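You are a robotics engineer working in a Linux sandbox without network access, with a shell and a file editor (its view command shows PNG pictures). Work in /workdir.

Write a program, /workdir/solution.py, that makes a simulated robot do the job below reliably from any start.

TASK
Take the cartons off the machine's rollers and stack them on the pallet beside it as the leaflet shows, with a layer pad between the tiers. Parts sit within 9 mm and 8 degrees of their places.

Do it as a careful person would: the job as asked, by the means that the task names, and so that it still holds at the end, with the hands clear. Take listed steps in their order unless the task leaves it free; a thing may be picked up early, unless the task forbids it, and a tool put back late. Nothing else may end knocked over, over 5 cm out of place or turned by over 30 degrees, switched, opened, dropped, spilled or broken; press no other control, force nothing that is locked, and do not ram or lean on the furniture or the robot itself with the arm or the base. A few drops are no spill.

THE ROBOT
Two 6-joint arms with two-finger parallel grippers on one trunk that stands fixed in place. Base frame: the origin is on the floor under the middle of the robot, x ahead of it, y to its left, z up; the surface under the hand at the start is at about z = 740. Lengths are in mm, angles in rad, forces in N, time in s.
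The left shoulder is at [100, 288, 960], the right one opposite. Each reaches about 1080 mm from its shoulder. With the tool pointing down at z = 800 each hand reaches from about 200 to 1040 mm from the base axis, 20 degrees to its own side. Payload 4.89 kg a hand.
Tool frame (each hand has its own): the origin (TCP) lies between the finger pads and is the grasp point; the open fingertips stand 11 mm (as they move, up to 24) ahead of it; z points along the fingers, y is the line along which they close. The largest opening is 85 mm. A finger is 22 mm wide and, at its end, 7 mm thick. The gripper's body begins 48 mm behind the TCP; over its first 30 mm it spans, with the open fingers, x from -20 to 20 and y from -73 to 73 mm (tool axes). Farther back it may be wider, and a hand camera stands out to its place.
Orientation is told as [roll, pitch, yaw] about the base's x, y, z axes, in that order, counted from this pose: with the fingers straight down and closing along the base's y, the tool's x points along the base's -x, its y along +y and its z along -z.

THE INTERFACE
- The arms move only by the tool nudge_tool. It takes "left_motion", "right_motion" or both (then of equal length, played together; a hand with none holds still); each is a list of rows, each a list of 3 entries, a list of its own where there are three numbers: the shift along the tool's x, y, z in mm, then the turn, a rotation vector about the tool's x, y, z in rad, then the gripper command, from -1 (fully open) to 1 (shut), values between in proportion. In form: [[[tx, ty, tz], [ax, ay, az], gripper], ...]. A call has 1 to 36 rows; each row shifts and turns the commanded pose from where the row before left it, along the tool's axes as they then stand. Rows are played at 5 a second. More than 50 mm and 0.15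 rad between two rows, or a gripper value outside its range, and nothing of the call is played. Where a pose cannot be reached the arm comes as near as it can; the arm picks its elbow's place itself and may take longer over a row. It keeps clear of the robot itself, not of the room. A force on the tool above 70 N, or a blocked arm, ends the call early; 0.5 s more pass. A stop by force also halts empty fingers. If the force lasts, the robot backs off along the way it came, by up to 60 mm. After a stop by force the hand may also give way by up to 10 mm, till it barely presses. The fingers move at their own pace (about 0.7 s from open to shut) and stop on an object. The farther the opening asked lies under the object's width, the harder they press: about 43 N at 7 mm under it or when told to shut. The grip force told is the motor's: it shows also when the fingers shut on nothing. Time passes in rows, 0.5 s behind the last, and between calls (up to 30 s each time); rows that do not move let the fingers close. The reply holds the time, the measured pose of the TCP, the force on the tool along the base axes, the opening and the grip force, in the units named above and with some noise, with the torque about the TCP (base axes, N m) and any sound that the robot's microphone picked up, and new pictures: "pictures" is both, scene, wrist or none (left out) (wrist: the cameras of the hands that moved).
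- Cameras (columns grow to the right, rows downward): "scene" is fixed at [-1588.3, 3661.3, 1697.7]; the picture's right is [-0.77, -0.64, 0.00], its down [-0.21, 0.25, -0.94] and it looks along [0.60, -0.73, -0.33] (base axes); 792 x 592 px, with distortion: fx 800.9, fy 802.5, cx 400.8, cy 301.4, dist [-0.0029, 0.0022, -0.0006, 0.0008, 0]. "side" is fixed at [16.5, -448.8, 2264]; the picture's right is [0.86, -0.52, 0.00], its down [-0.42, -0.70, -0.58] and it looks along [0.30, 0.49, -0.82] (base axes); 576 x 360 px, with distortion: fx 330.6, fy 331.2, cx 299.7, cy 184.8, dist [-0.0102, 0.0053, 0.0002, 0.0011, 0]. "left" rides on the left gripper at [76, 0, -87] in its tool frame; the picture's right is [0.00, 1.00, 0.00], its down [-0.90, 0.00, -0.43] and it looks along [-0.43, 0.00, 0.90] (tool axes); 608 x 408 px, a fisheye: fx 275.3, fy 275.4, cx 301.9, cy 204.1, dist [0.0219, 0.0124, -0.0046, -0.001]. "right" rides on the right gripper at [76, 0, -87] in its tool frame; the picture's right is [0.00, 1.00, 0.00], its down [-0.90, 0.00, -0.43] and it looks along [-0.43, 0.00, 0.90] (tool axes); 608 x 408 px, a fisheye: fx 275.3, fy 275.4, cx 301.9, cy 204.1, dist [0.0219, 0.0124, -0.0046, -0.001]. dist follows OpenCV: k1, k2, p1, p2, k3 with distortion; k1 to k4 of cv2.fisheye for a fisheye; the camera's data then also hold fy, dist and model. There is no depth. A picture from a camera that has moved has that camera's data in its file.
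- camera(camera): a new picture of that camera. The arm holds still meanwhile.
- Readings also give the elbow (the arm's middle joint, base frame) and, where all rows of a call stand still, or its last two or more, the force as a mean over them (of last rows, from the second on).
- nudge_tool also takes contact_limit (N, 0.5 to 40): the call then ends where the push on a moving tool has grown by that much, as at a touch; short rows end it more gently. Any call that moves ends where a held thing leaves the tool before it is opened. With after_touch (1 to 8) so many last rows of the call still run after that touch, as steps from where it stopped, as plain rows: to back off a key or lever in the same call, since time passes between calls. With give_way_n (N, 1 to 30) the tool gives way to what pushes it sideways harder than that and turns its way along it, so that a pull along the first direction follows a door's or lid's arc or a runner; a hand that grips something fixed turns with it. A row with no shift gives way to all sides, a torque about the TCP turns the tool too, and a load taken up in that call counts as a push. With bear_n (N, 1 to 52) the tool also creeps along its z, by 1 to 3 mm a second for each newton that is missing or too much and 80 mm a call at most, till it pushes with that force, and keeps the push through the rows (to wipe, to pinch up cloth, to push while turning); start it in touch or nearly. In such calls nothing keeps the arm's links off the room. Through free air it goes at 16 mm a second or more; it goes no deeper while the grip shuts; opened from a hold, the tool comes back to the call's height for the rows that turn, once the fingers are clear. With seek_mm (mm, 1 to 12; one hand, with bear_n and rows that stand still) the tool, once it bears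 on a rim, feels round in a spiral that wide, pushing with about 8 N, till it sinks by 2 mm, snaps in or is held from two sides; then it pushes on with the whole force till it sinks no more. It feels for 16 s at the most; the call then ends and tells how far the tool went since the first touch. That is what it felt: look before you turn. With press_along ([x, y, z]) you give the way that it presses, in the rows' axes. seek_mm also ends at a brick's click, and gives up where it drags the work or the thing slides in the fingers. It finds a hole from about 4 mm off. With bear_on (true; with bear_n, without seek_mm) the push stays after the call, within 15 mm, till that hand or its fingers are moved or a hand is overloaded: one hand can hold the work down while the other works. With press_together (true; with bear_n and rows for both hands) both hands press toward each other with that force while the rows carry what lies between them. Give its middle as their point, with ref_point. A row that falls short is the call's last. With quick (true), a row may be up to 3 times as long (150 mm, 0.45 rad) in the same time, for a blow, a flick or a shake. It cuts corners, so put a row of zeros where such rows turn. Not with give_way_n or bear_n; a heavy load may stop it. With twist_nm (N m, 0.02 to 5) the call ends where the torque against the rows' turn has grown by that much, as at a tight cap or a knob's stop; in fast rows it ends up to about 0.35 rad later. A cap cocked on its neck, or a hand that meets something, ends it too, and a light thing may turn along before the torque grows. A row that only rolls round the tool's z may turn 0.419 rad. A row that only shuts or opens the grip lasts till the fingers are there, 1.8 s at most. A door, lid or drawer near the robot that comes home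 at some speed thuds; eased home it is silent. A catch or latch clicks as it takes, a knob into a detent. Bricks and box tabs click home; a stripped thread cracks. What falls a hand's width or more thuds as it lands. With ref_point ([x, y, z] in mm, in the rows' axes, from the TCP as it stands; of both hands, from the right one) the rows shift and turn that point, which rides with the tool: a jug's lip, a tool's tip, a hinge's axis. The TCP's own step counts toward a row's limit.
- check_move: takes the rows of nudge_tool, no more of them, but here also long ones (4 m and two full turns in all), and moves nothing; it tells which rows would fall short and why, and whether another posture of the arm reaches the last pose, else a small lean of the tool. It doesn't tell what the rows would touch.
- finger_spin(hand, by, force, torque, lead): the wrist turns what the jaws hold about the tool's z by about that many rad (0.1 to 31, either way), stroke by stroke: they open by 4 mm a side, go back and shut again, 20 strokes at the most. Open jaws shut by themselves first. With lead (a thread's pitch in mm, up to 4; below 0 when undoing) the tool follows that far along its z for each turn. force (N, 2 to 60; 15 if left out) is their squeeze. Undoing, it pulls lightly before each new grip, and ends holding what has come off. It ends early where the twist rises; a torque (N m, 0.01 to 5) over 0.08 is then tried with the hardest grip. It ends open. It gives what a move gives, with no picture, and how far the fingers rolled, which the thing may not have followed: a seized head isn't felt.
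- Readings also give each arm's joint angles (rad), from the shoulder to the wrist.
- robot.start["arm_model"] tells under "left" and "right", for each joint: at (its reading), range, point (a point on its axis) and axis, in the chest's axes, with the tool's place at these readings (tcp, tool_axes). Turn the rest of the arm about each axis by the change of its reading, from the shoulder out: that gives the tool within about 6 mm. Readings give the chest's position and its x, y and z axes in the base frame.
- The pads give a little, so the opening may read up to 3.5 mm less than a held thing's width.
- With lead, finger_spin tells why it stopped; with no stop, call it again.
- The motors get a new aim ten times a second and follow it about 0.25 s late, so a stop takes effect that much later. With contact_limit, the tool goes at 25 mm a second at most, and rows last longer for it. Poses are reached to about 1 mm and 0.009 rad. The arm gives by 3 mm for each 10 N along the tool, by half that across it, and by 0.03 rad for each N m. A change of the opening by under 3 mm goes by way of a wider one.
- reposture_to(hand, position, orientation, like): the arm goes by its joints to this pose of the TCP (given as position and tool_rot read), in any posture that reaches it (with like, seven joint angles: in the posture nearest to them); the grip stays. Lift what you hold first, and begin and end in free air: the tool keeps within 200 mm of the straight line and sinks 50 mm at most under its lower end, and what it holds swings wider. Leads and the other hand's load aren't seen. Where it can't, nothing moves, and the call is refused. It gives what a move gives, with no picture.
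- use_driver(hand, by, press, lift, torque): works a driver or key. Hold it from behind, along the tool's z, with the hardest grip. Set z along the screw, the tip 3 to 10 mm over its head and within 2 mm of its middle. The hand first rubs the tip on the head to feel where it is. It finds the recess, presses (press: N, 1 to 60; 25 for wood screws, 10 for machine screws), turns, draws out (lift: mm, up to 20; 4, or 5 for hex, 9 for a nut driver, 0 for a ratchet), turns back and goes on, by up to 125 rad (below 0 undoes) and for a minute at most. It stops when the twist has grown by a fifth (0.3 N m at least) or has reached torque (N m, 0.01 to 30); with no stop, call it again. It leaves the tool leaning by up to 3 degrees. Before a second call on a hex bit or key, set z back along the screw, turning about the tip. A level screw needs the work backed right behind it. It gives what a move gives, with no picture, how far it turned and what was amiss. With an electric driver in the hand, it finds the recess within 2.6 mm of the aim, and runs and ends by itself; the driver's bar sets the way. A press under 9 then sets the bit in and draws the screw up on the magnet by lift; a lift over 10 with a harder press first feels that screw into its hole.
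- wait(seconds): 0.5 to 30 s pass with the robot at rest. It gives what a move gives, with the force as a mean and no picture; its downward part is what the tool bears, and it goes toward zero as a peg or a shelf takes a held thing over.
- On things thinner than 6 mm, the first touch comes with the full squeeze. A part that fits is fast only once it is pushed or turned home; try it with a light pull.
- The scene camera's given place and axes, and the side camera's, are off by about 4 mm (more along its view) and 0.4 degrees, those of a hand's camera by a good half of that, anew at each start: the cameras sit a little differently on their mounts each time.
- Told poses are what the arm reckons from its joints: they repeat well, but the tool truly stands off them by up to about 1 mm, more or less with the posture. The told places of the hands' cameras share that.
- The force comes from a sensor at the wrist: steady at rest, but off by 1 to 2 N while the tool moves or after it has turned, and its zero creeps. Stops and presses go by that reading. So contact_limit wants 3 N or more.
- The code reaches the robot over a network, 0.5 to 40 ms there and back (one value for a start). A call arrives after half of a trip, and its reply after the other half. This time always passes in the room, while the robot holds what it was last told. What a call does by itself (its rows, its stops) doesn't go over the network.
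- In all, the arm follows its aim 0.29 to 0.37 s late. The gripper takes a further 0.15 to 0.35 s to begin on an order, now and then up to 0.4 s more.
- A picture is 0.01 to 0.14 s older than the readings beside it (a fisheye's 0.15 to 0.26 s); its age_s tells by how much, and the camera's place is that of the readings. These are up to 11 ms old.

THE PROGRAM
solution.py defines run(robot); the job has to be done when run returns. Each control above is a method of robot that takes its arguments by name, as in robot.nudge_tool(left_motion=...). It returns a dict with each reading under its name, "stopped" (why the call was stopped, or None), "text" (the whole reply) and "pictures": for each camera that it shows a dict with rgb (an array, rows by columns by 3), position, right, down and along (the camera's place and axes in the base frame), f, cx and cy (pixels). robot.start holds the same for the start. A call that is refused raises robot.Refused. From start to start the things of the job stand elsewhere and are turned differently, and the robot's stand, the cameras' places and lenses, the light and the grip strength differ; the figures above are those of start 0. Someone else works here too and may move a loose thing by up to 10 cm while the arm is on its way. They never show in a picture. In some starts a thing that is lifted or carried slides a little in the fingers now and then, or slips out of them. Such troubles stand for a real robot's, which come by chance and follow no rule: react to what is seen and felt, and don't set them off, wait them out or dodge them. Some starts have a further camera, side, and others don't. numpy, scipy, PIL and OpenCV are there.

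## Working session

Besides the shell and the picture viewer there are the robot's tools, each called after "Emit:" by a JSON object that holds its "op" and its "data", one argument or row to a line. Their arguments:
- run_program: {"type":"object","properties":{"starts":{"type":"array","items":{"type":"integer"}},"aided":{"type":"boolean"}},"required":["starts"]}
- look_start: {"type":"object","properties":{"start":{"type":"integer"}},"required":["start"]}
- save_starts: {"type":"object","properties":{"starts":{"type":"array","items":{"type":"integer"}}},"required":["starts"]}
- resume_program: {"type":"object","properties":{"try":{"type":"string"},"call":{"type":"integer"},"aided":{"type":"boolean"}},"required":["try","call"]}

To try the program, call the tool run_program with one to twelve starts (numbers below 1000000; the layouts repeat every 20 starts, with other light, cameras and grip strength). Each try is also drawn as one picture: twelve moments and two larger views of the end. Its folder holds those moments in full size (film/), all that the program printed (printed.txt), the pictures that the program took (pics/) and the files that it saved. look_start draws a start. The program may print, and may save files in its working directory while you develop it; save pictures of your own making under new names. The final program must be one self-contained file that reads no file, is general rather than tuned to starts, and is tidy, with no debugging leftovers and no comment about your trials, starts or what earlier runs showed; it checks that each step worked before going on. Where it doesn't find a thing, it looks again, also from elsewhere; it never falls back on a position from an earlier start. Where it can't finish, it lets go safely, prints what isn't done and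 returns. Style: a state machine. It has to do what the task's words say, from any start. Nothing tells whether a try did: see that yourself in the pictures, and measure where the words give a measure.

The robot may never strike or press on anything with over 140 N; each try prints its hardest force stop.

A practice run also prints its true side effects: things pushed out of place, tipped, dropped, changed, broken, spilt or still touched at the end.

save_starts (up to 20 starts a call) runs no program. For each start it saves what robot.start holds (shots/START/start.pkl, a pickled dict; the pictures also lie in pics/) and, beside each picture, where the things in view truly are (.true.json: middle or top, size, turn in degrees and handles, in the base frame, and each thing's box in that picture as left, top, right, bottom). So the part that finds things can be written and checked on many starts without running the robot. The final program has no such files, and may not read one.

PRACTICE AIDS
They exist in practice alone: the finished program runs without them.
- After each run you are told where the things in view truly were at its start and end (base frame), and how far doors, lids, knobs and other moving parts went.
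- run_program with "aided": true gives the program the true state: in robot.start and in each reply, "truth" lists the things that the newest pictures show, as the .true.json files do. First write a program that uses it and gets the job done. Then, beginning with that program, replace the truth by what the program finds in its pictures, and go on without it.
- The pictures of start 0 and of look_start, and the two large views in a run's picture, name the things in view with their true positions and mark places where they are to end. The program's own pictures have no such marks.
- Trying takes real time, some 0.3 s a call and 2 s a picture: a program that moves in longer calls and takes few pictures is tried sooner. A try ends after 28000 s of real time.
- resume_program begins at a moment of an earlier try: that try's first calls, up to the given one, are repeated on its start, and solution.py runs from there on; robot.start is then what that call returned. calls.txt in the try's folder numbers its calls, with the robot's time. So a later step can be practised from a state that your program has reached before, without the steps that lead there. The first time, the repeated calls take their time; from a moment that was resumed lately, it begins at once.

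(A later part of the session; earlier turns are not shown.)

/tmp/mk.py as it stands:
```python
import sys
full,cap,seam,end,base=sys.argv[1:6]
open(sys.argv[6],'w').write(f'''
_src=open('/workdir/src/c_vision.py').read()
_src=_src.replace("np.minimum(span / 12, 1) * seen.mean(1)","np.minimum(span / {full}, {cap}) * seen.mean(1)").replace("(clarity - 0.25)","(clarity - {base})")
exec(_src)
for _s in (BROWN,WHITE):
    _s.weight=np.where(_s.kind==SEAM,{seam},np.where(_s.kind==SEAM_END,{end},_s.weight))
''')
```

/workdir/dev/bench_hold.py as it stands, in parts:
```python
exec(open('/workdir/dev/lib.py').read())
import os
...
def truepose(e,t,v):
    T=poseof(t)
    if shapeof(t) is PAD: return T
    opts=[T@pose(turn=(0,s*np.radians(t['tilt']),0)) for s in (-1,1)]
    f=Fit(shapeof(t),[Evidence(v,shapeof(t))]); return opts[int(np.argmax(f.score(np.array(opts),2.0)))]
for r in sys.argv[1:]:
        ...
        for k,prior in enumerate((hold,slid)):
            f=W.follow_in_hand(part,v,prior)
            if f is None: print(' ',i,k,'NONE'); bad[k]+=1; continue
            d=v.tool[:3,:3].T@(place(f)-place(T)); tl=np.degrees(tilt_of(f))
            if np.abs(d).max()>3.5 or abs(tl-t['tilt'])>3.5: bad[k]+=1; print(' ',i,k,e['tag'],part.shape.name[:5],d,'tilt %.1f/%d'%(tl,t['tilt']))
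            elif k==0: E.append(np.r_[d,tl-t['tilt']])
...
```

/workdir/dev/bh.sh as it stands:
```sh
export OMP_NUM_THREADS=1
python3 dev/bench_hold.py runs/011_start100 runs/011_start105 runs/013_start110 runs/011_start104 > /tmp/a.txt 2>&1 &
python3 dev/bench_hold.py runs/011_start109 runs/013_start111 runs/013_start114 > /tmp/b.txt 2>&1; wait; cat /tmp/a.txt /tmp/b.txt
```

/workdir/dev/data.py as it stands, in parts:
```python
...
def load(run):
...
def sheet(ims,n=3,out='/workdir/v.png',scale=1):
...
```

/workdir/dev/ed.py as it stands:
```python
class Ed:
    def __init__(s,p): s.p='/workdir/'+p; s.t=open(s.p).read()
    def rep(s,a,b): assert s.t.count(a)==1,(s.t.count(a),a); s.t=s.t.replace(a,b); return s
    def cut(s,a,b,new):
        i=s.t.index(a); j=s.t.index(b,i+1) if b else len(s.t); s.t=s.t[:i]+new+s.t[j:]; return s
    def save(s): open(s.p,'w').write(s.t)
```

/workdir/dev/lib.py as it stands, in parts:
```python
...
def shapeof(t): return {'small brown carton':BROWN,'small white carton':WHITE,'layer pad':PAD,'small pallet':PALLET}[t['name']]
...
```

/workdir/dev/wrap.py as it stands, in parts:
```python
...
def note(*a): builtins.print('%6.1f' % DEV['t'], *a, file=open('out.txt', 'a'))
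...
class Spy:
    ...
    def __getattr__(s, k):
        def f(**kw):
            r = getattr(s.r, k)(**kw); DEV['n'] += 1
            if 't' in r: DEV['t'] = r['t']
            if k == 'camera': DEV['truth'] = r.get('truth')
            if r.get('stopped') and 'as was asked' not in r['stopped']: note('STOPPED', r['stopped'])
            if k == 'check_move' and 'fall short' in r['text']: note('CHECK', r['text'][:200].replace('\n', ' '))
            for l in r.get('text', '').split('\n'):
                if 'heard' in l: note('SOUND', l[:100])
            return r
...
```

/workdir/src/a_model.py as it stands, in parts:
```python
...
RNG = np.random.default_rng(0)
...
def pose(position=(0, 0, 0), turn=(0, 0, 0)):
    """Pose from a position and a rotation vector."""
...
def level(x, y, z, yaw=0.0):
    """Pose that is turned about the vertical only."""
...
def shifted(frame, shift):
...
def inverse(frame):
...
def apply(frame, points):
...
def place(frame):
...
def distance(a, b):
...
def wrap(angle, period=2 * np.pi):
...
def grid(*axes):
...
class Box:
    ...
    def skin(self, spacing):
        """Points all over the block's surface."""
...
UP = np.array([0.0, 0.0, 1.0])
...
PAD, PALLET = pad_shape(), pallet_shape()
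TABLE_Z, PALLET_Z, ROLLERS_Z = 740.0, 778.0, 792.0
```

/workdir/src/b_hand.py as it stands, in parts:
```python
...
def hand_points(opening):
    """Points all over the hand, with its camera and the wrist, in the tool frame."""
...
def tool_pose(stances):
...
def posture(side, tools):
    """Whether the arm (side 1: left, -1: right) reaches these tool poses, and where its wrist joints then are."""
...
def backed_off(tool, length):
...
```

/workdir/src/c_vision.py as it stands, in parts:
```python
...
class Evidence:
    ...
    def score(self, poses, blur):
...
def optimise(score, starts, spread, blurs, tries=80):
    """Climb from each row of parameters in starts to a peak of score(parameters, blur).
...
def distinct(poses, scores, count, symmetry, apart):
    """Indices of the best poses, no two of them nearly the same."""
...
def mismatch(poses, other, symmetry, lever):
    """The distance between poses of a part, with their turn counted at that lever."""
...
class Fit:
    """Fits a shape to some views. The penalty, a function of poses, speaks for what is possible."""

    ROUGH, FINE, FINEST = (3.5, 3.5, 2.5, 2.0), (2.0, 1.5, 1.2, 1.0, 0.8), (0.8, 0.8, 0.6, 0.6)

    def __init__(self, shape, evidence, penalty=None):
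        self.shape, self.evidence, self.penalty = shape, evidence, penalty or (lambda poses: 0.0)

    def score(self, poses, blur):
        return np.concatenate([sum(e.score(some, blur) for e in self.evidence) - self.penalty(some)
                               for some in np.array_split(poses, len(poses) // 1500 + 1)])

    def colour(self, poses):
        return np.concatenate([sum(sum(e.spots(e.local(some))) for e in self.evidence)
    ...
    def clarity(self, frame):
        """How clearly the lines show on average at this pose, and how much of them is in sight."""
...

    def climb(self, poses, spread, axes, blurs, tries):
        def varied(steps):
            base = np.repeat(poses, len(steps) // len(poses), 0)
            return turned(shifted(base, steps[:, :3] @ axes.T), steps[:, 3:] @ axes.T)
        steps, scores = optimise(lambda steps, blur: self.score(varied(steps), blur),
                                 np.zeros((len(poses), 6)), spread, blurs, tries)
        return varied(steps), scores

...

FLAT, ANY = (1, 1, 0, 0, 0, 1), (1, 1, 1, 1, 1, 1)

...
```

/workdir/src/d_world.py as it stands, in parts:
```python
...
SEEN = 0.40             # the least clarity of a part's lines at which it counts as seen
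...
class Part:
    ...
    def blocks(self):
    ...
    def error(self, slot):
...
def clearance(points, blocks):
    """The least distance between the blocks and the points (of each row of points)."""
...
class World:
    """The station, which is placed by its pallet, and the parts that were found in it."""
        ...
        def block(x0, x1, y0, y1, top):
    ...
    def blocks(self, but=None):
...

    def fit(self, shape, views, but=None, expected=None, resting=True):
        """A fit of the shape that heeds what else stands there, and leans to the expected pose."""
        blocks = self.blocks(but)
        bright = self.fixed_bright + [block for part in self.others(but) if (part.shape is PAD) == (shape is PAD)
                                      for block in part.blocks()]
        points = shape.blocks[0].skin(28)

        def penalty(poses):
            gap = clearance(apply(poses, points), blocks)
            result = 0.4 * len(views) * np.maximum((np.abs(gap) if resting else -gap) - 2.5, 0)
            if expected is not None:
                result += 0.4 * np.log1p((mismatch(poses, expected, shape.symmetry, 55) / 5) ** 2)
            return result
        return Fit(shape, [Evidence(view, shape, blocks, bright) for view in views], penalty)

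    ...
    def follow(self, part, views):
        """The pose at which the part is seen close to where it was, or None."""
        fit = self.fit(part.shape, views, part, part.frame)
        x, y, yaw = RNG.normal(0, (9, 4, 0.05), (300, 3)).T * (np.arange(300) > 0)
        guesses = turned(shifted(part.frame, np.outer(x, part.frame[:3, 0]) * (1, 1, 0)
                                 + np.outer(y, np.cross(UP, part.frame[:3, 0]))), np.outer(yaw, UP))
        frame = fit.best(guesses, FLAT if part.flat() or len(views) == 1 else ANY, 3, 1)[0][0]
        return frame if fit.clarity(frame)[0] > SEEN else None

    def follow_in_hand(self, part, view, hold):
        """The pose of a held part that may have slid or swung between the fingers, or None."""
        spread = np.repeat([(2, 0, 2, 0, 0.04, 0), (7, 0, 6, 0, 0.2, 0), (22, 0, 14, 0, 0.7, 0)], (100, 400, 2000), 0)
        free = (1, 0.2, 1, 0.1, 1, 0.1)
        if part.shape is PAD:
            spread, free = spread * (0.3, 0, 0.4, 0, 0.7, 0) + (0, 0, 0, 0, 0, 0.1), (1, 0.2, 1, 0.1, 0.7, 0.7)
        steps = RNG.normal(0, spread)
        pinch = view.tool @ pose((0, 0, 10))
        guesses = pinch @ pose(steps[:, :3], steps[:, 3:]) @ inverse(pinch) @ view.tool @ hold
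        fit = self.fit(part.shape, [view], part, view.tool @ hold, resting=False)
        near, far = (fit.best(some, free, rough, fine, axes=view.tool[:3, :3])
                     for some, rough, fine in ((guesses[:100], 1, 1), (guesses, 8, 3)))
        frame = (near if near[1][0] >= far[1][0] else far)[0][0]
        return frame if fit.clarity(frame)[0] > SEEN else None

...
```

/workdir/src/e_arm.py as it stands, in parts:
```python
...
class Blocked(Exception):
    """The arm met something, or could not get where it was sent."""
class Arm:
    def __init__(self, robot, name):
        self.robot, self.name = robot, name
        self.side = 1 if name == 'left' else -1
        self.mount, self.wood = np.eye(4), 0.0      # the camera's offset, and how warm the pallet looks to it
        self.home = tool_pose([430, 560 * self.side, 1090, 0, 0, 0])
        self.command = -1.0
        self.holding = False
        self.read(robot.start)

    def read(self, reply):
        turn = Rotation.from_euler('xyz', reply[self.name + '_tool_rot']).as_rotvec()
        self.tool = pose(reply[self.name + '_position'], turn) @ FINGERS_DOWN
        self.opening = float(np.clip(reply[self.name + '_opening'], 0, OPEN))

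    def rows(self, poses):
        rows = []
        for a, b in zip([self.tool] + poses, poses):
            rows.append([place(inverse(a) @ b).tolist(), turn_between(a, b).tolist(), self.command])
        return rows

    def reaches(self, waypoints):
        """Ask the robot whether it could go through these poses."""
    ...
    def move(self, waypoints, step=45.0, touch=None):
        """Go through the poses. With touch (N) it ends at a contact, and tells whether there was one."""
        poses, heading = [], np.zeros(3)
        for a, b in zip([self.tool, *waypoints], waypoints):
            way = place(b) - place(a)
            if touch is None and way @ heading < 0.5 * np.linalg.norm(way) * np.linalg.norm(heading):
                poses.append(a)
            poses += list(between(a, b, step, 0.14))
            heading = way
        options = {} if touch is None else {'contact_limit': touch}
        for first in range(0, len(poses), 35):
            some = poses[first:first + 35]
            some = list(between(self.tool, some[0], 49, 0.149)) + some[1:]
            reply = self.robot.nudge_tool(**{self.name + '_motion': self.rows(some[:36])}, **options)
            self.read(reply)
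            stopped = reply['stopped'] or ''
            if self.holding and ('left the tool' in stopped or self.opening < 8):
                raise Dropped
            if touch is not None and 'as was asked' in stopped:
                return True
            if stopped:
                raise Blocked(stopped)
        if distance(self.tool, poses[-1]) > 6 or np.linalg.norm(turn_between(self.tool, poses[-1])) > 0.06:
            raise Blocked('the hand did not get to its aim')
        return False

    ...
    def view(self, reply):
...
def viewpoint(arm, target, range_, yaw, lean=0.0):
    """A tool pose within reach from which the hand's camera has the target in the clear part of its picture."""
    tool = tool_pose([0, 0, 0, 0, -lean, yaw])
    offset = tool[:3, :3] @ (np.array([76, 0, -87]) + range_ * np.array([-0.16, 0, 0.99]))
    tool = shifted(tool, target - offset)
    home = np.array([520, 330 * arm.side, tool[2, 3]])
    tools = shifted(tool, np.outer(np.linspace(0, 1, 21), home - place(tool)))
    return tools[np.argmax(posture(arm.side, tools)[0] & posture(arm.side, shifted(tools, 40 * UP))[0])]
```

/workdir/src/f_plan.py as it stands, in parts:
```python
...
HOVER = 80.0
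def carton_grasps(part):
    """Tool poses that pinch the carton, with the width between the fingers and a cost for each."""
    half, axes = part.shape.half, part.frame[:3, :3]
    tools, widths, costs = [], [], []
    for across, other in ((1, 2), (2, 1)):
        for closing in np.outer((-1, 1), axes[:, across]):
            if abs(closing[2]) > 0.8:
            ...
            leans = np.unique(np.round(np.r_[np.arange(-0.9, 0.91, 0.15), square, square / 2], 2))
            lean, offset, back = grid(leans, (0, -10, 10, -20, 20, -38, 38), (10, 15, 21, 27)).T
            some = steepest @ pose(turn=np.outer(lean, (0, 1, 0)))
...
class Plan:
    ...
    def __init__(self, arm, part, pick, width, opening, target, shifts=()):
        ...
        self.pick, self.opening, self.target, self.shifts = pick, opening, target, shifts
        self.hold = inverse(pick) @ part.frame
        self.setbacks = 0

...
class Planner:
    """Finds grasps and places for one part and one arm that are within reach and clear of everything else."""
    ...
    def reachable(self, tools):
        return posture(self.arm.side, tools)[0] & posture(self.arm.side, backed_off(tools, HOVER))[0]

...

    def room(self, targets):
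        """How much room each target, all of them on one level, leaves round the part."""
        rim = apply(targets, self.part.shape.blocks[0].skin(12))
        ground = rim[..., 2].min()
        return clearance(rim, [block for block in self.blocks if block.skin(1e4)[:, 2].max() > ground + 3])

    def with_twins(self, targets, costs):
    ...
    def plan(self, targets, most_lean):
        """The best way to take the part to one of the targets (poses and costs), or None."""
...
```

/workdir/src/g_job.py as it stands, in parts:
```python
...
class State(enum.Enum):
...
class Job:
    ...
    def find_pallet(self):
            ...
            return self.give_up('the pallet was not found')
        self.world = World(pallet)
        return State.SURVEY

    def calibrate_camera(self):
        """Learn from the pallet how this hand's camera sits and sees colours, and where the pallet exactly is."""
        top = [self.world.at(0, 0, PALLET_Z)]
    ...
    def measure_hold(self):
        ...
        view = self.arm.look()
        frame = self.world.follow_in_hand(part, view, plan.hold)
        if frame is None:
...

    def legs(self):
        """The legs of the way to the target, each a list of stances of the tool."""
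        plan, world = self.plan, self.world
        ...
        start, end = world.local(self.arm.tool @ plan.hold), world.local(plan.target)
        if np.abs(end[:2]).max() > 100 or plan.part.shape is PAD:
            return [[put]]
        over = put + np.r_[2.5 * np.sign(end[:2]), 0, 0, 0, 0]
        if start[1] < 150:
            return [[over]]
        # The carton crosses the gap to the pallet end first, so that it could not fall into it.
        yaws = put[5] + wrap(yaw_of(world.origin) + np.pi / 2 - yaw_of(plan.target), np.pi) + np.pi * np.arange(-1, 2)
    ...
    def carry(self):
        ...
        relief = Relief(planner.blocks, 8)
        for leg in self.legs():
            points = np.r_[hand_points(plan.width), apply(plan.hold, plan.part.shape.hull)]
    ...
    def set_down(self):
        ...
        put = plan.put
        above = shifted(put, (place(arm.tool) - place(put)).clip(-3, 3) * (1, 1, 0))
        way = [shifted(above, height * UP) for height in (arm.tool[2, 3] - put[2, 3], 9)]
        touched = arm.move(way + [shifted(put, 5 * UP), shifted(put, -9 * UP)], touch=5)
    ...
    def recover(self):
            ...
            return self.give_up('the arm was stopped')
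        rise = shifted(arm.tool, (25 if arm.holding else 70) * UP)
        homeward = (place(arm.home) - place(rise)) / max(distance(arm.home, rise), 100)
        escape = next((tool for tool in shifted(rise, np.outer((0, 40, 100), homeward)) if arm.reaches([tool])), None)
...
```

```bash
cd /workdir && python3 - <<'EOF'
exec(open('dev/ed.py').read())
Ed('dev/bench_hold.py').rep("    f=Fit(shapeof(t)","    pit=[abs((inverse(v.tool)@o)[2,0]) for o in opts]\n    if min(pit)<0.08: return opts[int(np.argmin(pit))]\n    f=Fit(shapeof(t)").save()
EOF
python3 /tmp/mk.py 30 2 0.5 3 0.25 /tmp/p1.py; PATCH=/tmp/p1.py sh dev/bh.sh; python3 /tmp/mk.py 45 3 0.5 2 0.25 /tmp/p2.py; PATCH=/tmp/p2.py sh dev/bh.sh
```

```text
runs/011_start100 18 bad [0, 0] mean [ 0.8  0.  -0.1 -0.3] std [0.3 0.8 0.6 0.7] 0.52s
  46 1 CARRY brown [ 5.6  0.9 -0. ] tilt 2.1/1
  64 1 GRASP brown [-0.2  0.1 -3.1] tilt 3.8/0
  74 1 GRASP brown [ -2.9   1.3 -10.3] tilt 10.7/0
runs/011_start105 37 bad [0, 3] mean [ 0.6  0.4 -0.1  0.3] std [0.6 0.4 1.1 0.6] 0.52s
  31 1 CARRY brown [51.6  1.3  9.5] tilt 69.9/25
  36 1 SET_DOWN brown [8.5 1.6 0.4] tilt 26.4/25
  47 0 CARRY brown [2.8 0.  4. ] tilt 6.2/1
  47 1 CARRY brown [ -5.7   0.3 -16.9] tilt 18.5/1
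  68 1 GRASP brown [ 9.2  1.2 -0.9] tilt 1.4/0
  101 1 CARRY white [8.9 1.  1.2] tilt 1.3/0
runs/013_start110 47 bad [1, 5] mean [0.4 1.1 0.5 0.2] std [1.  0.6 0.7 0.7] 0.51s
  22 0 GRASP brown [-3.6  0.1 -3. ] tilt 4.8/0
  153 1 GRASP brown [16.2  1.1  0.3] tilt 1.3/0
  159 1 GRASP brown [-1.7 -0.  -2.6] tilt 3.9/0
  172 1 GRASP brown [-1.8  0.4 -2.9] tilt 3.9/0
  178 1 GRASP brown [-1.8  0.4 -3.9] tilt 4.3/0
  184 1 GRASP brown [-1.2  0.9 -2.7] tilt 3.8/0
  190 0 GRASP brown [16.2  0.5 -0.3] tilt 1.4/0
  190 1 GRASP brown [-4.2  0.5 -9. ] tilt 11.0/0
  202 1 GRASP brown [-1.9  0.8 -2.7] tilt 3.7/0
  214 1 GRASP brown [-1.7  1.2 -2.9] tilt 3.7/0
runs/011_start104 39 bad [2, 8] mean [0.1 0.5 0.1 1.1] std [0.9 0.4 0.7 0.7] 0.51s
runs/011_start109 3 bad [0, 0] mean [0.7 0.1 0.3 0.2] std [0.3 0.4 0.4 0.1] 0.54s
  16 1 CARRY brown [10.   0.7 -0.7] tilt 4.6/0
  33 1 CARRY brown [ 4.8 -0.3  0.8] tilt 2.0/1
runs/013_start111 41 bad [0, 2] mean [-0.3  0.2 -0.3  0.4] std [0.8 0.6 0.8 0.7] 0.48s
  20 0 GRASP brown [ 3.6 -0.2  0.7] tilt 1.9/0
  57 1 GRASP brown [ 4.5 -0.   1. ] tilt 1.5/0
  65 0 CARRY brown [ 4.7 -0.2 -1.7] tilt 0.7/2
  65 1 CARRY brown [ 4.7 -0.1 -1.6] tilt 0.6/2
  89 1 GRASP white [16.4  0.1  0.2] tilt 3.4/0
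runs/013_start114 35 bad [2, 3] mean [1.2 0.1 0.2 0.3] std [0.8 0.3 0.9 0.8] 0.54s
  28 1 GRASP brown [ 9.4  0.9 -1.4] tilt 1.6/0
  43 1 GRASP brown [14.   1.  -0.3] tilt 0.6/0
  45 1 CARRY brown [16.3  1.7 -1.2] tilt 1.8/1
runs/011_start100 18 bad [0, 3] mean [ 0.8  0.  -0.2 -0.2] std [0.4 0.8 0.7 0.6] 0.54s
  46 1 CARRY brown [5.6 0.9 0. ] tilt 2.1/1
  64 1 GRASP brown [-0.3  0.  -3. ] tilt 3.8/0
  74 1 GRASP brown [-1.9  1.3 -7.7] tilt 7.5/0
runs/011_start105 37 bad [0, 3] mean [ 0.6  0.4 -0.1  0.2] std [0.5 0.4 1.1 0.6] 0.50s
  31 1 CARRY brown [51.6  1.4  9.2] tilt 70.1/25
  35 1 CARRY brown [8.4 1.5 0. ] tilt 26.0/25
  36 1 SET_DOWN brown [ 0.6  1.7 -5.7] tilt 35.0/25
  47 1 CARRY brown [2.8 0.1 4.1] tilt 6.1/1
  68 0 GRASP brown [ 9.2  1.2 -0.9] tilt 1.3/0
  68 1 GRASP brown [ 9.2  1.3 -1. ] tilt 1.3/0
  74 1 CARRY brown [ 3.8  1.6 -0.7] tilt 6.2/1
  101 0 CARRY white [8.9 1.1 1.2] tilt 1.4/0
  101 1 CARRY white [9.  0.9 1.1] tilt 1.3/0
runs/013_start110 46 bad [2, 7] mean [0.3 1.1 0.5 0.2] std [0.9 0.5 0.8 0.8] 0.51s
  22 1 GRASP brown [-3.7  0.2 -3.1] tilt 4.8/0
  27 1 GRASP brown [ 8.3 -0.1 -0.3] tilt 0.3/0
  45 1 GRASP brown [ -4.3   0.2 -10.2] tilt 12.5/0
  131 1 GRASP brown [8.2 0.5 0.4] tilt 1.0/0
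  147 1 GRASP brown [16.   0.4  1.4] tilt 1.2/0
  153 1 GRASP brown [16.2  0.9  0.2] tilt 1.3/0
  159 1 GRASP brown [15.6  0.4 -0.4] tilt 2.7/0
  165 1 GRASP brown [16.2  1.   0.6] tilt 0.6/0
  172 1 GRASP brown [16.1  1.  -0.3] tilt 1.4/0
  178 0 GRASP brown [16.   1.   0.6] tilt 1.2/0
  178 1 GRASP brown [-2.2  0.5 -4.2] tilt 5.0/0
  184 1 GRASP brown [ -3.4   2.1 -21.5] tilt 26.8/0
  190 1 GRASP brown [-1.3  0.2 -3.2] tilt 3.8/0
  196 0 GRASP brown [15.7  0.5 -0.2] tilt 2.5/0
  196 1 GRASP brown [-1.1  0.2 -3.4] tilt 3.9/0
  202 0 GRASP brown [15.1  0.8 -0.6] tilt 2.4/0
  202 1 GRASP brown [15.1  0.7 -0.6] tilt 2.5/0
  208 1 GRASP brown [15.8  1.1 -0.6] tilt 1.3/0
  214 1 GRASP brown [15.8  1.  -0.2] tilt 0.8/0
  226 1 GRASP brown [-3.3  0.5 -8.1] tilt 8.9/0
runs/011_start104 38 bad [3, 17] mean [0.1 0.5 0.2 1.2] std [0.9 0.4 0.7 0.7] 0.51s
  23 1 CARRY brown [14.4  2.  -5. ] tilt 8.1/0
runs/011_start109 3 bad [0, 1] mean [0.7 0.1 0.3 0.3] std [0.3 0.4 0.4 0.2] 0.59s
  20 0 GRASP brown [ 6.6  0.5 -0.8] tilt 0.6/0
  56 1 GRASP brown [-2.2 -0.2 -3.7] tilt 4.2/0
  57 1 CARRY brown [ 5.   0.3 -6.1] tilt 8.5/1
  80 1 CARRY white [6.8 0.7 1.2] tilt 1.0/0
  93 1 GRASP white [13.3  0.3 -0.7] tilt 3.6/0
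runs/013_start111 40 bad [1, 4] mean [-0.3  0.2 -0.2  0.4] std [0.8 0.6 0.8 0.9] 0.50s
  15 1 GRASP brown [12.5  0.3 -0.8] tilt 0.7/0
  20 0 GRASP brown [ 3.6 -0.1  0.7] tilt 1.9/0
  20 1 GRASP brown [10.9 -0.1 -0.9] tilt 1.0/0
  25 1 GRASP brown [15.7 -0.2 -1.8] tilt 2.0/0
  26 1 CARRY brown [ 7.9  0.6 -5.1] tilt 7.3/0
  30 1 GRASP brown [16.6  0.5  0.1] tilt 1.2/0
  32 1 CARRY brown [18.5  0.1 -0.9] tilt 0.8/0
  57 0 GRASP brown [ 4.3 -0.   0.9] tilt 1.4/0
  57 1 GRASP brown [10.7 -0.3 -0.5] tilt 0.8/0
  65 0 CARRY brown [ 4.7 -0.  -1.6] tilt 0.5/2
  65 1 CARRY brown [ 4.7  0.1 -1.6] tilt 0.5/2
  89 1 GRASP white [16.4  0.1  0.1] tilt 3.2/0
  90 1 CARRY white [0.7 0.2 4.2] tilt 1.9/1
runs/013_start114 34 bad [3, 10] mean [1.  0.1 0.2 0.4] std [0.8 0.4 0.9 0.8] 0.56s
```

```bash
cd /workdir && cat > /tmp/t3.py <<'EOF'
exec(open('/workdir/dev/lib.py').read())
ims=[]
for r,ii in (('011_start104',(22,153,190)),('011_start105',(46,74)),('013_start110',(47,68,101)),('013_start111',(16,)),('013_start114',(20,65,89))):
    L=load('runs/'+r)
    for i in ii:
        im=cv2.imread(L[i]['file'])[80:400,152:452]; im=cv2.resize(im,None,fx=1.5,fy=1.5,interpolation=cv2.INTER_CUBIC); cv2.putText(im,r[-3:]+' %d'%i,(5,20),0,.7,(0,0,255),2); ims.append(im)
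sheet(ims,4)
EOF
OMP_NUM_THREADS=1 python3 /tmp/t3.py
```

```text
(no output)
```

View /workdir/v.png

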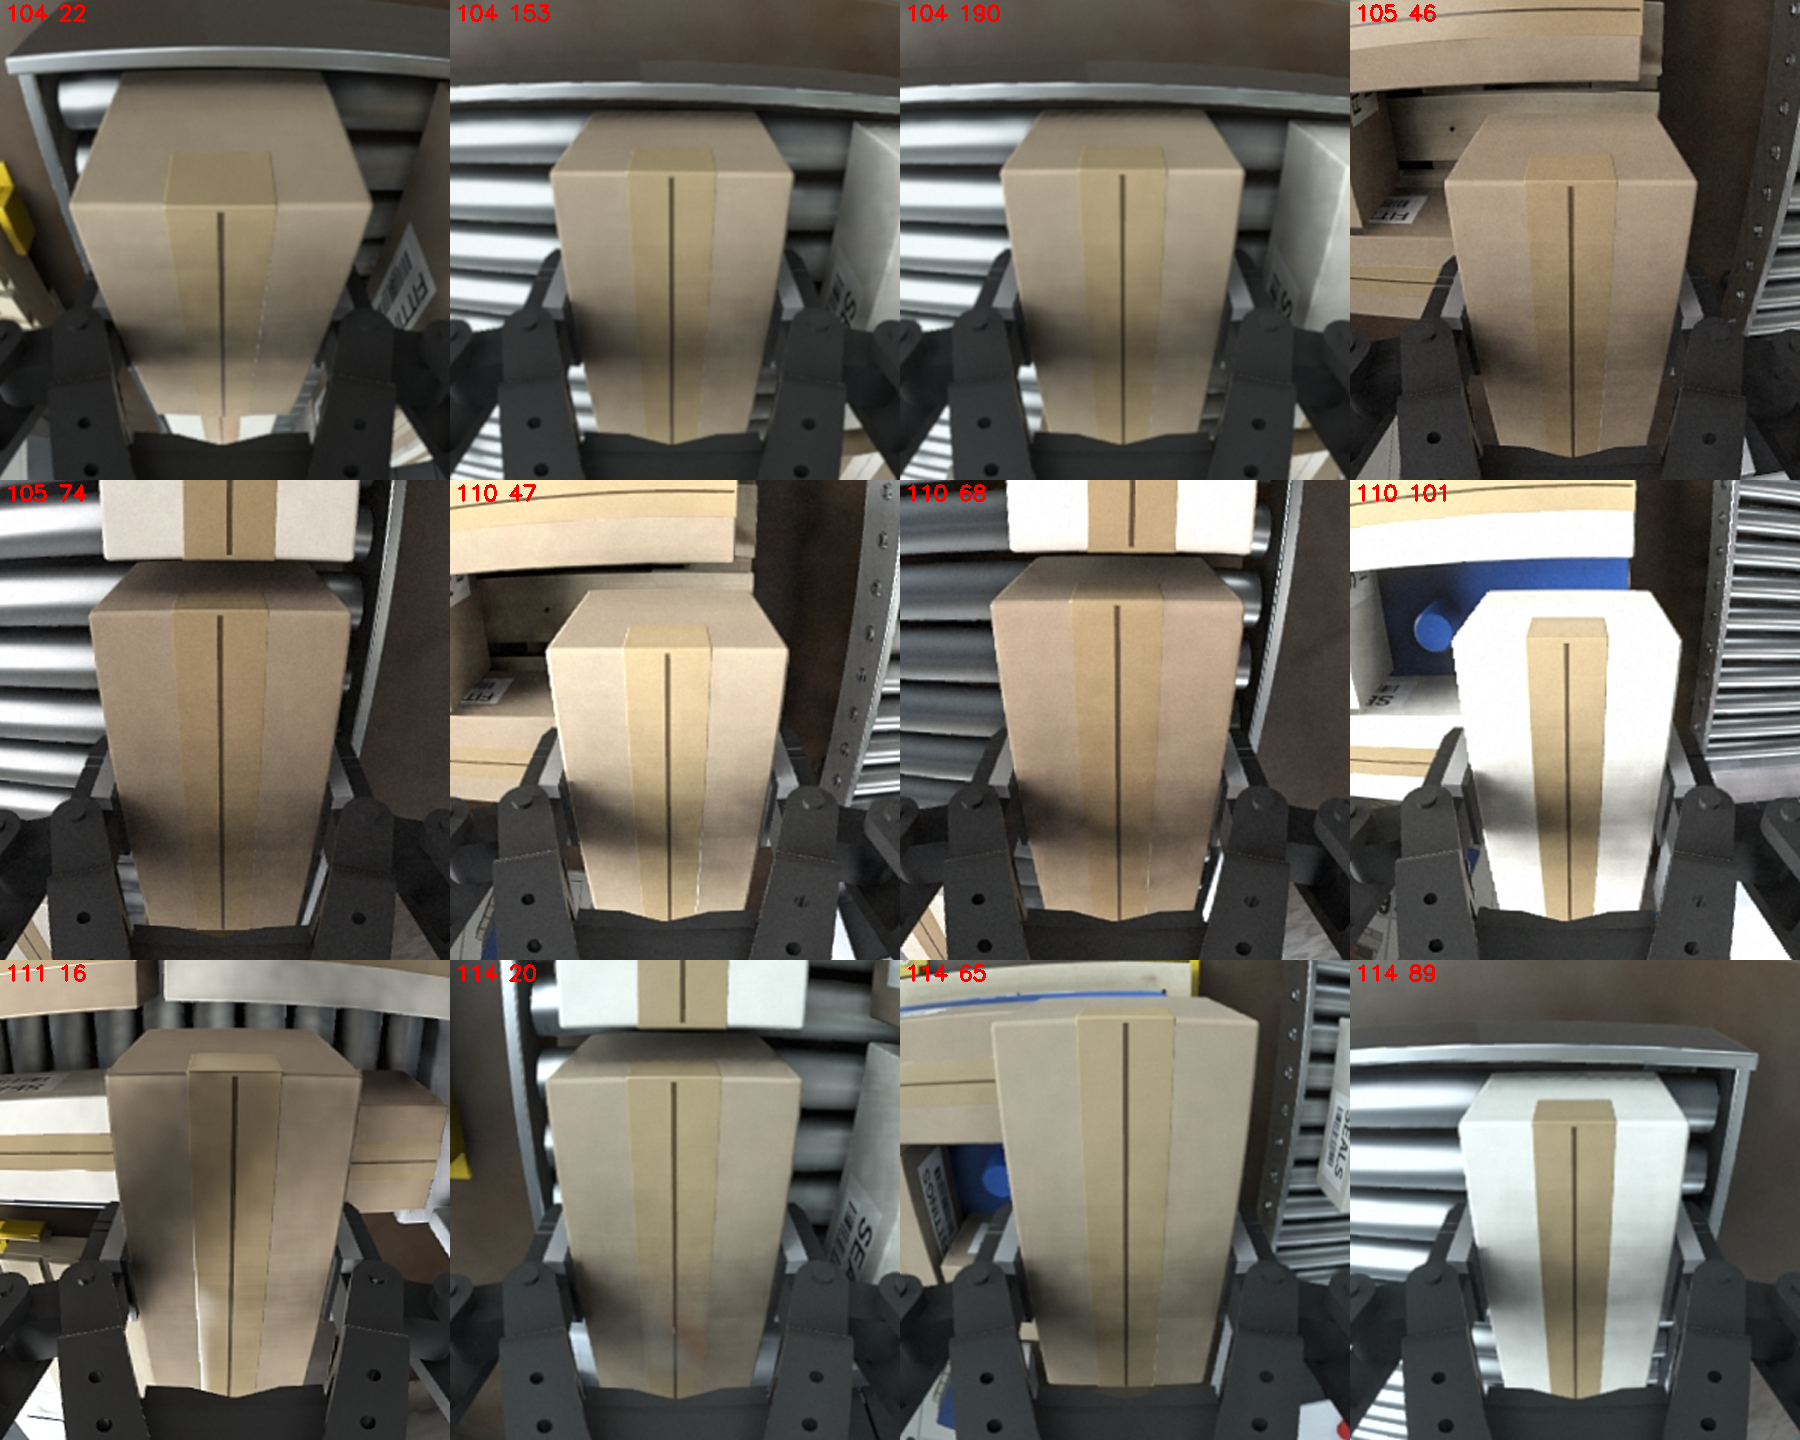

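```bash
cd /workdir && python3 - <<'EOF'
exec(open('dev/ed.py').read())
Ed('dev/bench_hold.py').rep("""'tilt %.1f/%d'%(tl,t['tilt']))""","""'tilt %.1f/%d'%(tl,t['tilt']),'score found/true %.1f/%.1f'%tuple(W.fit(part.shape,[v],part,None,False).score(np.array([f,ref]),0.6)))""").rep("""            if f is None: print""","""            if k==0: ref=f if f is not None and part.error(f)*0+distance(f,T)<3.5 else W.fit(part.shape,[v],part,None,False).climb((v.tool@hold)[None],np.array((.7,.7,.7,.01,.01,.01)),np.eye(3),(1,.8,.6,.6),100)[0][0]
            if f is None: print""").save()
EOF
sh dev/bh.sh;  python3 /tmp/mk.py 30 1 1 4 0.25 /tmp/p1.py; PATCH=/tmp/p1.py sh dev/bh.sh
```

```text
runs/011_start100 18 bad [0, 0] mean [ 0.7  0.1 -0.1 -0.1] std [0.3 0.7 0.7 0.6] 0.51s
  74 1 GRASP brown [-0.6  1.4 -3.6] tilt 3.4/0 score found/true 9.1/14.1
runs/011_start105 37 bad [0, 1] mean [0.5 0.4 0.  0.2] std [0.5 0.4 1.1 0.5] 0.49s
  29 1 CARRY brown [24.5  1.4  2.9] tilt 28.2/0 score found/true 9.6/10.6
  31 1 CARRY brown [ -9.8   1.6 -11.5] tilt 66.6/25 score found/true 5.1/9.4
  47 1 CARRY brown [0.1 0.  3.4] tilt 4.8/1 score found/true 9.1/10.5
  48 0 CARRY brown [-0.   0.7  4. ] tilt 0.3/3 score found/true 9.8/10.9
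runs/013_start110 47 bad [1, 3] mean [0.4 1.1 0.7 0.1] std [1.  0.5 0.7 0.7] 0.48s
  33 1 GRASP brown [-2.4  0.6 -3.1] tilt 4.9/0 score found/true 8.1/12.5
  172 1 GRASP brown [ 7.4  0.9 -4.4] tilt 8.3/0 score found/true 7.2/9.0
runs/011_start104 41 bad [0, 2] mean [-0.1  0.6  0.6  0.7] std [0.7 0.3 0.5 0.5] 0.44s
runs/011_start109 3 bad [0, 0] mean [0.6 0.2 0.4 0.2] std [0.2 0.4 0.4 0.1] 0.50s
runs/013_start111 41 bad [0, 0] mean [-0.6  0.3 -0.1  0.2] std [0.4 0.6 0.7 0.8] 0.47s
  64 1 CARRY brown [-7.4 -0.2  0.7] tilt 4.6/1 score found/true 7.1/9.3
runs/013_start114 37 bad [0, 1] mean [0.9 0.2 0.6 0.5] std [1.  0.3 0.9 0.9] 0.49s
  45 1 CARRY brown [ 4.3  1.5 -0.4] tilt 0.7/1 score found/true 9.1/9.6
runs/011_start100 18 bad [0, 1] mean [ 1.  0.  0. -0.] std [0.7 0.8 1.  1. ] 0.45s
runs/011_start105 37 bad [0, 0] mean [0.5 0.4 0.  0.2] std [0.5 0.4 1.1 0.6] 0.45s
  31 1 CARRY brown [51.7  1.2  9.5] tilt 69.8/25 score found/true 5.6/8.3
  36 1 SET_DOWN brown [15.4  1.7  1.2] tilt 23.8/25 score found/true 5.7/8.5
  47 1 CARRY brown [2.7 0.3 4.1] tilt 6.2/1 score found/true 7.1/8.5
  68 1 GRASP brown [-2.8  1.3 -5.1] tilt 7.6/0 score found/true 6.8/9.5
runs/013_start110 48 bad [0, 4] mean [0.3 1.1 0.6 0.2] std [0.9 0.5 0.8 0.7] 0.42s
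  22 1 GRASP brown [-3.6  0.3 -3.1] tilt 4.8/0 score found/true 6.6/9.0
  153 1 GRASP brown [ -5.6   1.2 -16.1] tilt 17.9/0 score found/true 4.6/6.5
  165 1 GRASP brown [-1.4  0.6 -3.6] tilt 3.8/0 score found/true 4.2/6.0
  172 1 GRASP brown [ 7.2  0.8 -3. ] tilt 9.2/0 score found/true 2.6/6.4
  178 1 GRASP brown [-1.7  0.9 -3.1] tilt 3.6/0 score found/true 5.2/5.7
  184 1 GRASP brown [-3.4  0.9 -6.5] tilt 8.8/0 score found/true 5.0/6.5
  190 1 GRASP brown [-1.8  0.5 -2.8] tilt 4.1/0 score found/true 4.9/6.5
  196 1 GRASP brown [-1.2  0.3 -3.5] tilt 4.2/0 score found/true 3.7/6.1
  202 1 GRASP brown [-1.8  0.6 -3.3] tilt 3.7/0 score found/true 4.4/6.8
runs/011_start104 41 bad [0, 9] mean [-0.   0.6  0.3  1. ] std [0.9 0.4 0.5 0.6] 0.40s
runs/011_start109 3 bad [0, 0] mean [0.5 0.2 0.6 0.6] std [0.3 0.5 0.2 0.3] 0.48s
runs/013_start111 41 bad [0, 0] mean [-0.5  0.3 -0.2  0.3] std [0.5 0.6 0.8 0.7] 0.43s
  20 1 GRASP brown [ 3.7 -0.1  0.5] tilt 1.9/0 score found/true 6.5/7.1
  26 1 CARRY brown [ 7.7  0.4 -4.7] tilt 7.2/0 score found/true 8.1/8.0
  57 1 GRASP brown [ 4.2 -0.1  1. ] tilt 1.4/0 score found/true 8.0/8.2
  62 1 GRASP brown [ 4.6  0.1 -1.2] tilt 1.7/0 score found/true 9.5/10.1
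runs/013_start114 37 bad [0, 4] mean [1.  0.2 0.4 0.3] std [0.7 0.3 1.  0.8] 0.44s
```

```bash
cd /workdir && python3 - <<'EOF'
exec(open('dev/ed.py').read())
e=Ed('src/c_vision.py')
e.rep("""        self.shape, self.evidence, self.penalty = shape, evidence, penalty or (lambda poses: 0.0)
""","""        self.shape, self.evidence, self.penalty = shape, evidence, penalty or (lambda poses: 0.0)
        self.pivot = None       # the frame in which poses are varied; else base axes at the part's middle
""")
e.cut("    def climb(self","FLAT, ANY =",'''    def varied(self, poses, steps):
        pivot = pose(place(poses)) if self.pivot is None else self.pivot
        return pivot @ pose(steps[:, :3], steps[:, 3:]) @ inverse(pivot) @ poses

    def climb(self, poses, spread, blurs):
        """Each pose led to the peak next to it, the best first, and their scores."""
        def score(steps, blur):
            return self.score(self.varied(np.repeat(poses, len(steps) // len(poses), 0), steps), blur)
        steps, scores = optimise(score, np.zeros((len(poses), 6)), spread, blurs, 16 * np.count_nonzero(spread))
        order = np.argsort(-scores)
        return self.varied(poses, steps)[order], scores[order]

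    def refine(self, poses, free):
        poses, _ = self.climb(poses, 0.4 * self.SPREAD * free, self.FINE)
        # Most lines run along a part and say nothing about that way, so it is searched step by step.
        slid = poses[:, None] @ level(np.arange(-16, 17), 0, 0)
        steps = self.score(slid.reshape(-1, 4, 4), 0.8).reshape(len(poses), -1).argmax(1)
        return self.climb(slid[np.arange(len(poses)), steps], 0.15 * self.SPREAD * free, self.FINEST)

    def polish(self, poses, free):
        """The best of the poses, after new starts from round the best one have had their chance."""
        for _ in range(2):
            refined, _ = self.refine(poses, free)
            poses = np.r_[refined, poses[:1]]
            best = poses[np.argmax(self.score(poses, self.FINEST[-1]))]
            steps = RNG.normal(0, self.SPREAD * free * (0.6, 0.3, 0.3, 1, 1.5, 1), (4, 6))
            poses = np.r_[[best], self.varied(best, steps)]
        return best

    def best(self, guesses, free, rough=8, fine=2, apart=9.0):
        """The best poses near the guesses, best first, and their scores.

        free tells how far each of the three shifts and three turns may vary.
        """
        symmetry = self.shape.symmetry
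        if len(guesses) > 150 * rough:
            guesses = guesses[np.argsort(-self.colour(guesses))[:150 * rough]]
        poses = guesses[distinct(guesses, self.score(guesses, 3.5), rough, symmetry, apart)]
        poses, scores = self.climb(poses, self.SPREAD * free, self.ROUGH)
        return self.refine(poses[distinct(poses, scores, fine, symmetry, 0.6 * apart)], free)


''')
e.rep("""(0.8, 0.8, 0.6, 0.6)
""","""(0.8, 0.8, 0.6, 0.6)
    SPREAD = np.array([3, 3, 3, 0.06, 0.06, 0.05])
""")
e.save()
e=Ed('src/d_world.py')
e.cut("        spread = np.repeat([(2, 0, 2","        return frame if fit.clarity(frame)[0] > SEEN else None\n\n    def scatter",'''        spread = np.repeat([(7, 0, 6, 0, 0.2, 0), (22, 0, 14, 0, 0.7, 0)], (400, 2000), 0)
        free = (1, 0.2, 1, 0.1, 1, 0.1)
        if part.shape is PAD:
            spread, free = spread * (0.3, 0, 0.4, 0, 0.7, 0) + (0, 0, 0, 0, 0, 0.1), (1, 0.2, 1, 0.1, 0.7, 0.7)
        expected = view.tool @ hold
        fit = self.fit(part.shape, [view], part, expected, resting=False)
        fit.pivot = view.tool @ pose((0, 0, 10))
        guesses = fit.varied(expected, RNG.normal(0, spread))
        if part.shape is not PAD:
            fit.pivot = view.tool @ pose((50, 0, -14))      # the end under the camera, which shows most sharply
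        frame = fit.polish(np.r_[[expected], fit.best(guesses, free, 12, 4)[0][:2]], free)
''')
e.save()
Ed('dev/bench_hold.py').rep(".climb((v.tool@hold)[None],np.array((.7,.7,.7,.01,.01,.01)),np.eye(3),(1,.8,.6,.6),100)",".climb((v.tool@hold)[None],np.array((.7,.7,.7,.01,.01,.01)),(1,.8,.6,.6))").save()
EOF
grep -n "axes=" src/*.py; time PADS=1 sh dev/bh.sh
```

```text
runs/011_start100 22 bad [0, 0] mean [ 0.6  0.4 -0.1 -0. ] std [0.4 0.8 0.7 0.7] 0.91s
runs/011_start105 50 bad [0, 0] mean [0.4 0.4 0.  0.2] std [0.5 0.5 1.  0.6] 0.96s
  35 1 CARRY brown [ -9.3   1.6 -10.1] tilt 55.8/25 score found/true 6.3/11.2
  69 1 CARRY brown [18.1  1.1 19.8] tilt 27.0/0 score found/true 8.6/8.8
runs/013_start110 52 bad [0, 2] mean [0.3 1.  0.5 0.1] std [0.9 0.6 0.7 0.6] 0.83s
runs/011_start104 41 bad [0, 0] mean [-0.3  0.6  0.4  0.6] std [0.6 0.4 0.5 0.5] 0.85s
runs/011_start109 3 bad [0, 0] mean [0.6 0.1 0.4 0.5] std [0.2 0.5 0.4 0.1] 0.85s
runs/013_start111 45 bad [0, 0] mean [-0.6  0.1 -0.2  0.2] std [0.4 0.6 0.8 0.7] 0.82s
runs/013_start114 41 bad [0, 0] mean [1.  0.1 0.4 0.3] std [0.7 0.3 0.8 0.7] 0.89s
real	4m53.226s
user	7m22.481s
sys	0m5.960s
```

```bash
cd /workdir && python3 - <<'EOF'
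exec(open('dev/ed.py').read())
e=Ed('src/d_world.py')
e.rep('''that heeds what else stands there, and leans to the expected pose."""''','''that heeds what else stands there, and leans to any of the expected poses."""''')
e.rep("def fit(self, shape, views, but=None, expected=None, resting=True):","def fit(self, shape, views, but=None, expected=(), resting=True):")
e.rep("""            if expected is not None:
                result += 0.4 * np.log1p((mismatch(poses, expected, shape.symmetry, 55) / 5) ** 2)
""","""            if len(expected):
                away = np.min([mismatch(poses, frame, shape.symmetry, 55) for frame in expected], 0)
                result += 0.4 * np.log1p((away / 5) ** 2)
""")
e.rep("fit = self.fit(part.shape, views, part, part.frame)","fit = self.fit(part.shape, views, part, [part.frame])")
e.rep("def follow_in_hand(self, part, view, hold):","def follow_in_hand(self, part, view, holds):")
e.rep('''that may have slid or swung between the fingers, or None."""''','''that may have slid or swung since it sat in these holds, or None."""''')
e.rep("expected = view.tool @ hold\n","expected = view.tool @ np.array(holds)\n")
e.rep("fit.varied(expected, RNG","fit.varied(expected[0], RNG").rep("np.r_[[expected], fit.best","np.r_[expected, fit.best")
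e.save()

e=Ed('src/e_arm.py')
e.rep("""        self.home = tool_pose([430, 560 * self.side, 1090, 0, 0, 0])
        self.command = -1.0
        self.holding = False
        self.read(robot.start)
""","""        self.command = -1.0
        self.holding = False
        self.retreat = None                         # after a stop: a pose a little way back
        self.move_in(0.0)
        self.read(robot.start)

    def move_in(self, pallet_y):
        \"\"\"Fix where the wall on the right of the station is, and where the arm waits.\"\"\"
        self.wall = pallet_y + WALL_Y
        self.home = tool_pose([430, 560 if self.side > 0 else pallet_y - 390, 1090, 0, 0, 0])

    def covers(self, tools):
        \"\"\"Whether the arm gets to these tool poses, with its forearm well off the wall.\"\"\"
        within, joints = posture(self.side, tools)
        return within & (joints[..., 1].min(-1) > self.wall + 100)
""")
e.rep("""            reply = self.robot.nudge_tool(**{self.name + '_motion': self.rows(some[:36])}, **options)
            self.read(reply)
""","""            trail = np.array([self.tool] + some)
            reply = self.robot.nudge_tool(**{self.name + '_motion': self.rows(some[:36])}, **options)
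            self.read(reply)
""")
e.rep("""            if stopped:
                raise Blocked(stopped)
""","""            if stopped:
                self.retreat = trail[max(np.argmin(distance(trail, self.tool)) - 2, 0)]
                raise Blocked(stopped)
""")
e.rep("tools[np.argmax(posture(arm.side, tools)[0] & posture(arm.side, shifted(tools, 40 * UP))[0])]","tools[np.argmax(arm.covers(tools) & arm.covers(shifted(tools, 40 * UP)))]")
e.rep("home = np.array([520, 330 * arm.side, tool[2, 3]])","home = np.array([520, 300 * arm.side, tool[2, 3]])")
e.save()
Ed('src/a_model.py').rep("TABLE_Z, PALLET_Z, ROLLERS_Z = 740.0, 778.0, 792.0\n","TABLE_Z, PALLET_Z, ROLLERS_Z = 740.0, 778.0, 792.0\nWALL_Y = -670.0                 # from the pallet's middle\n").save()

e=Ed('src/f_plan.py')
e.rep("(0, -10, 10, -20, 20, -38, 38)","(0, -14, 14, -25, 25, -38, 38)")
e.rep("return posture(self.arm.side, tools)[0] & posture(self.arm.side, backed_off(tools, HOVER))[0]","return self.arm.covers(tools) & self.arm.covers(backed_off(tools, HOVER))")
e.rep("        self.hold = inverse(pick) @ part.frame\n","        self.hold = self.planned_hold = inverse(pick) @ part.frame\n")
e.rep('''    def room(self, targets):
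        """How much room each target, all of them on one level, leaves round the part."""
        rim = apply(targets, self.part.shape.blocks[0].skin(12))
        ground = rim[..., 2].min()
        return clearance(rim, [block for block in self.blocks if block.skin(1e4)[:, 2].max() > ground + 3])
''','''    def room(self, targets, riders=np.zeros((0, 3))):
        """How much room each target, all of them on one level, leaves round the part and the points riding on it."""
        rim = apply(targets, np.r_[self.part.shape.blocks[0].skin(12), riders])
        ground = rim[..., 2].min()
        return clearance(rim, [block for block in self.blocks if block.skin(1e4)[:, 2].max() > ground + 3])

    def entry(self, plan):
        """A small sideways shift for the way down that keeps the part and the fingers well off the neighbours."""
        shifts = grid((-3, 0, 3), (-3, 0, 3), (0,))
        room = self.room(shifted(plan.target, shifts), apply(inverse(plan.hold), hand_points(plan.width)))
        return shifts[np.argmax(np.minimum(room, 7) - 0.1 * np.linalg.norm(shifts, axis=1))]
''')
e.save()

e=Ed('src/g_job.py')
e.rep("""        self.world = World(pallet)
        return State.SURVEY
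""","""        self.world = World(pallet)
        for arm in (self.left, self.right):
            arm.move_in(pallet[1, 3])
        return State.SURVEY
""")
e.rep("self.world.follow_in_hand(part, view, plan.hold)","self.world.follow_in_hand(part, view, [plan.hold, plan.planned_hold])")
e.rep('''    def legs(self):
        """The legs of the way to the target, each a list of stances of the tool."""''','''    def legs(self, entry):
        """The legs of the way to the target, shifted by entry. Each is a list of stances of the tool."""''')
e.rep("""        if np.abs(end[:2]).max() > 100 or plan.part.shape is PAD:
            return [[put]]
        over = put + np.r_[2.5 * np.sign(end[:2]), 0, 0, 0, 0]
        if start[1] < 150:
            return [[over]]
""","""        over = put + np.r_[entry, 0, 0, 0]
        if np.abs(end[:2]).max() > 100 or plan.part.shape is PAD or start[1] < 150:
            return [[over]]
""")
e.rep("for leg in self.legs():","for leg in self.legs(planner.entry(plan)):")
e.rep("""        above = shifted(put, (place(arm.tool) - place(put)).clip(-3, 3) * (1, 1, 0))
""","""        above = shifted(put, Planner(self.world, arm, plan.part).entry(plan))
""")
e.rep("""        rise = shifted(arm.tool, (25 if arm.holding else 70) * UP)
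""","""        if arm.retreat is not None:
            retreat, arm.retreat = arm.retreat, None
            arm.move([retreat], step=25)
        rise = shifted(arm.tool, (25 if arm.holding else 70) * UP)
""")
e.save()
Ed('dev/wrap.py').rep("                if 'heard' in l: note('SOUND', l[:100])","                if 'heard' in l or 'leant' in l or 'touch' in l and 'as was asked' not in l: note('SOUND', l[:100])").save()
Ed('dev/bench_hold.py').rep("W.follow_in_hand(part,v,prior)","W.follow_in_hand(part,v,[prior])").rep("part,None,False).score","part,(),False).score").rep("part,None,False).climb","part,(),False).climb").save()
EOF
export OMP_NUM_THREADS=1; (python3 dev/bench_follow.py runs/013_start110 > /tmp/a.txt 2>&1 & python3 /tmp/t9.py 0 > /tmp/b.txt 2>&1; wait); cat /tmp/a.txt /tmp/b.txt
```

```text
  26 INSPECT brown carton [ 55.4 -30.3 801.2] [ 0.9  2.9 -0.8] yaw 0.9 cl 0.68/19
  39 INSPECT pad [ -96.2 -277.9  741.5] [-1.5  2.9  0. ] yaw 0.6 cl 0.73/8
  87 INSPECT pad [  0.4  -0.1 878.5] [-1.3  2.7  0. ] yaw 0.1 cl 0.72/17
  97 INSPECT white carton [ 55.4 -28.3 899.2] [-0.9  2.9 -0.8] yaw 0.8 cl 0.65/27
runs/013_start110 carton 55 none 0 out 0 rms [1.  1.3 0.4] cl min 0.54 mean 0.68 0.13s
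runs/013_start110 pad 9 none 0 out 0 rms [0.8 1.6 0.4] cl min 0.65 mean 0.69 0.13s
side rollers True 3
upside rollers True 3
end gap True 3
end gap2 True 2
flat gap True 1
side gap True 1
upside gap True 1
lean gap True 1
hole True 3
on top True 2
beside True 9
beside far True 10
front True 3
behind True 1
right False 1
   NONE 6s
on whites True 2
```

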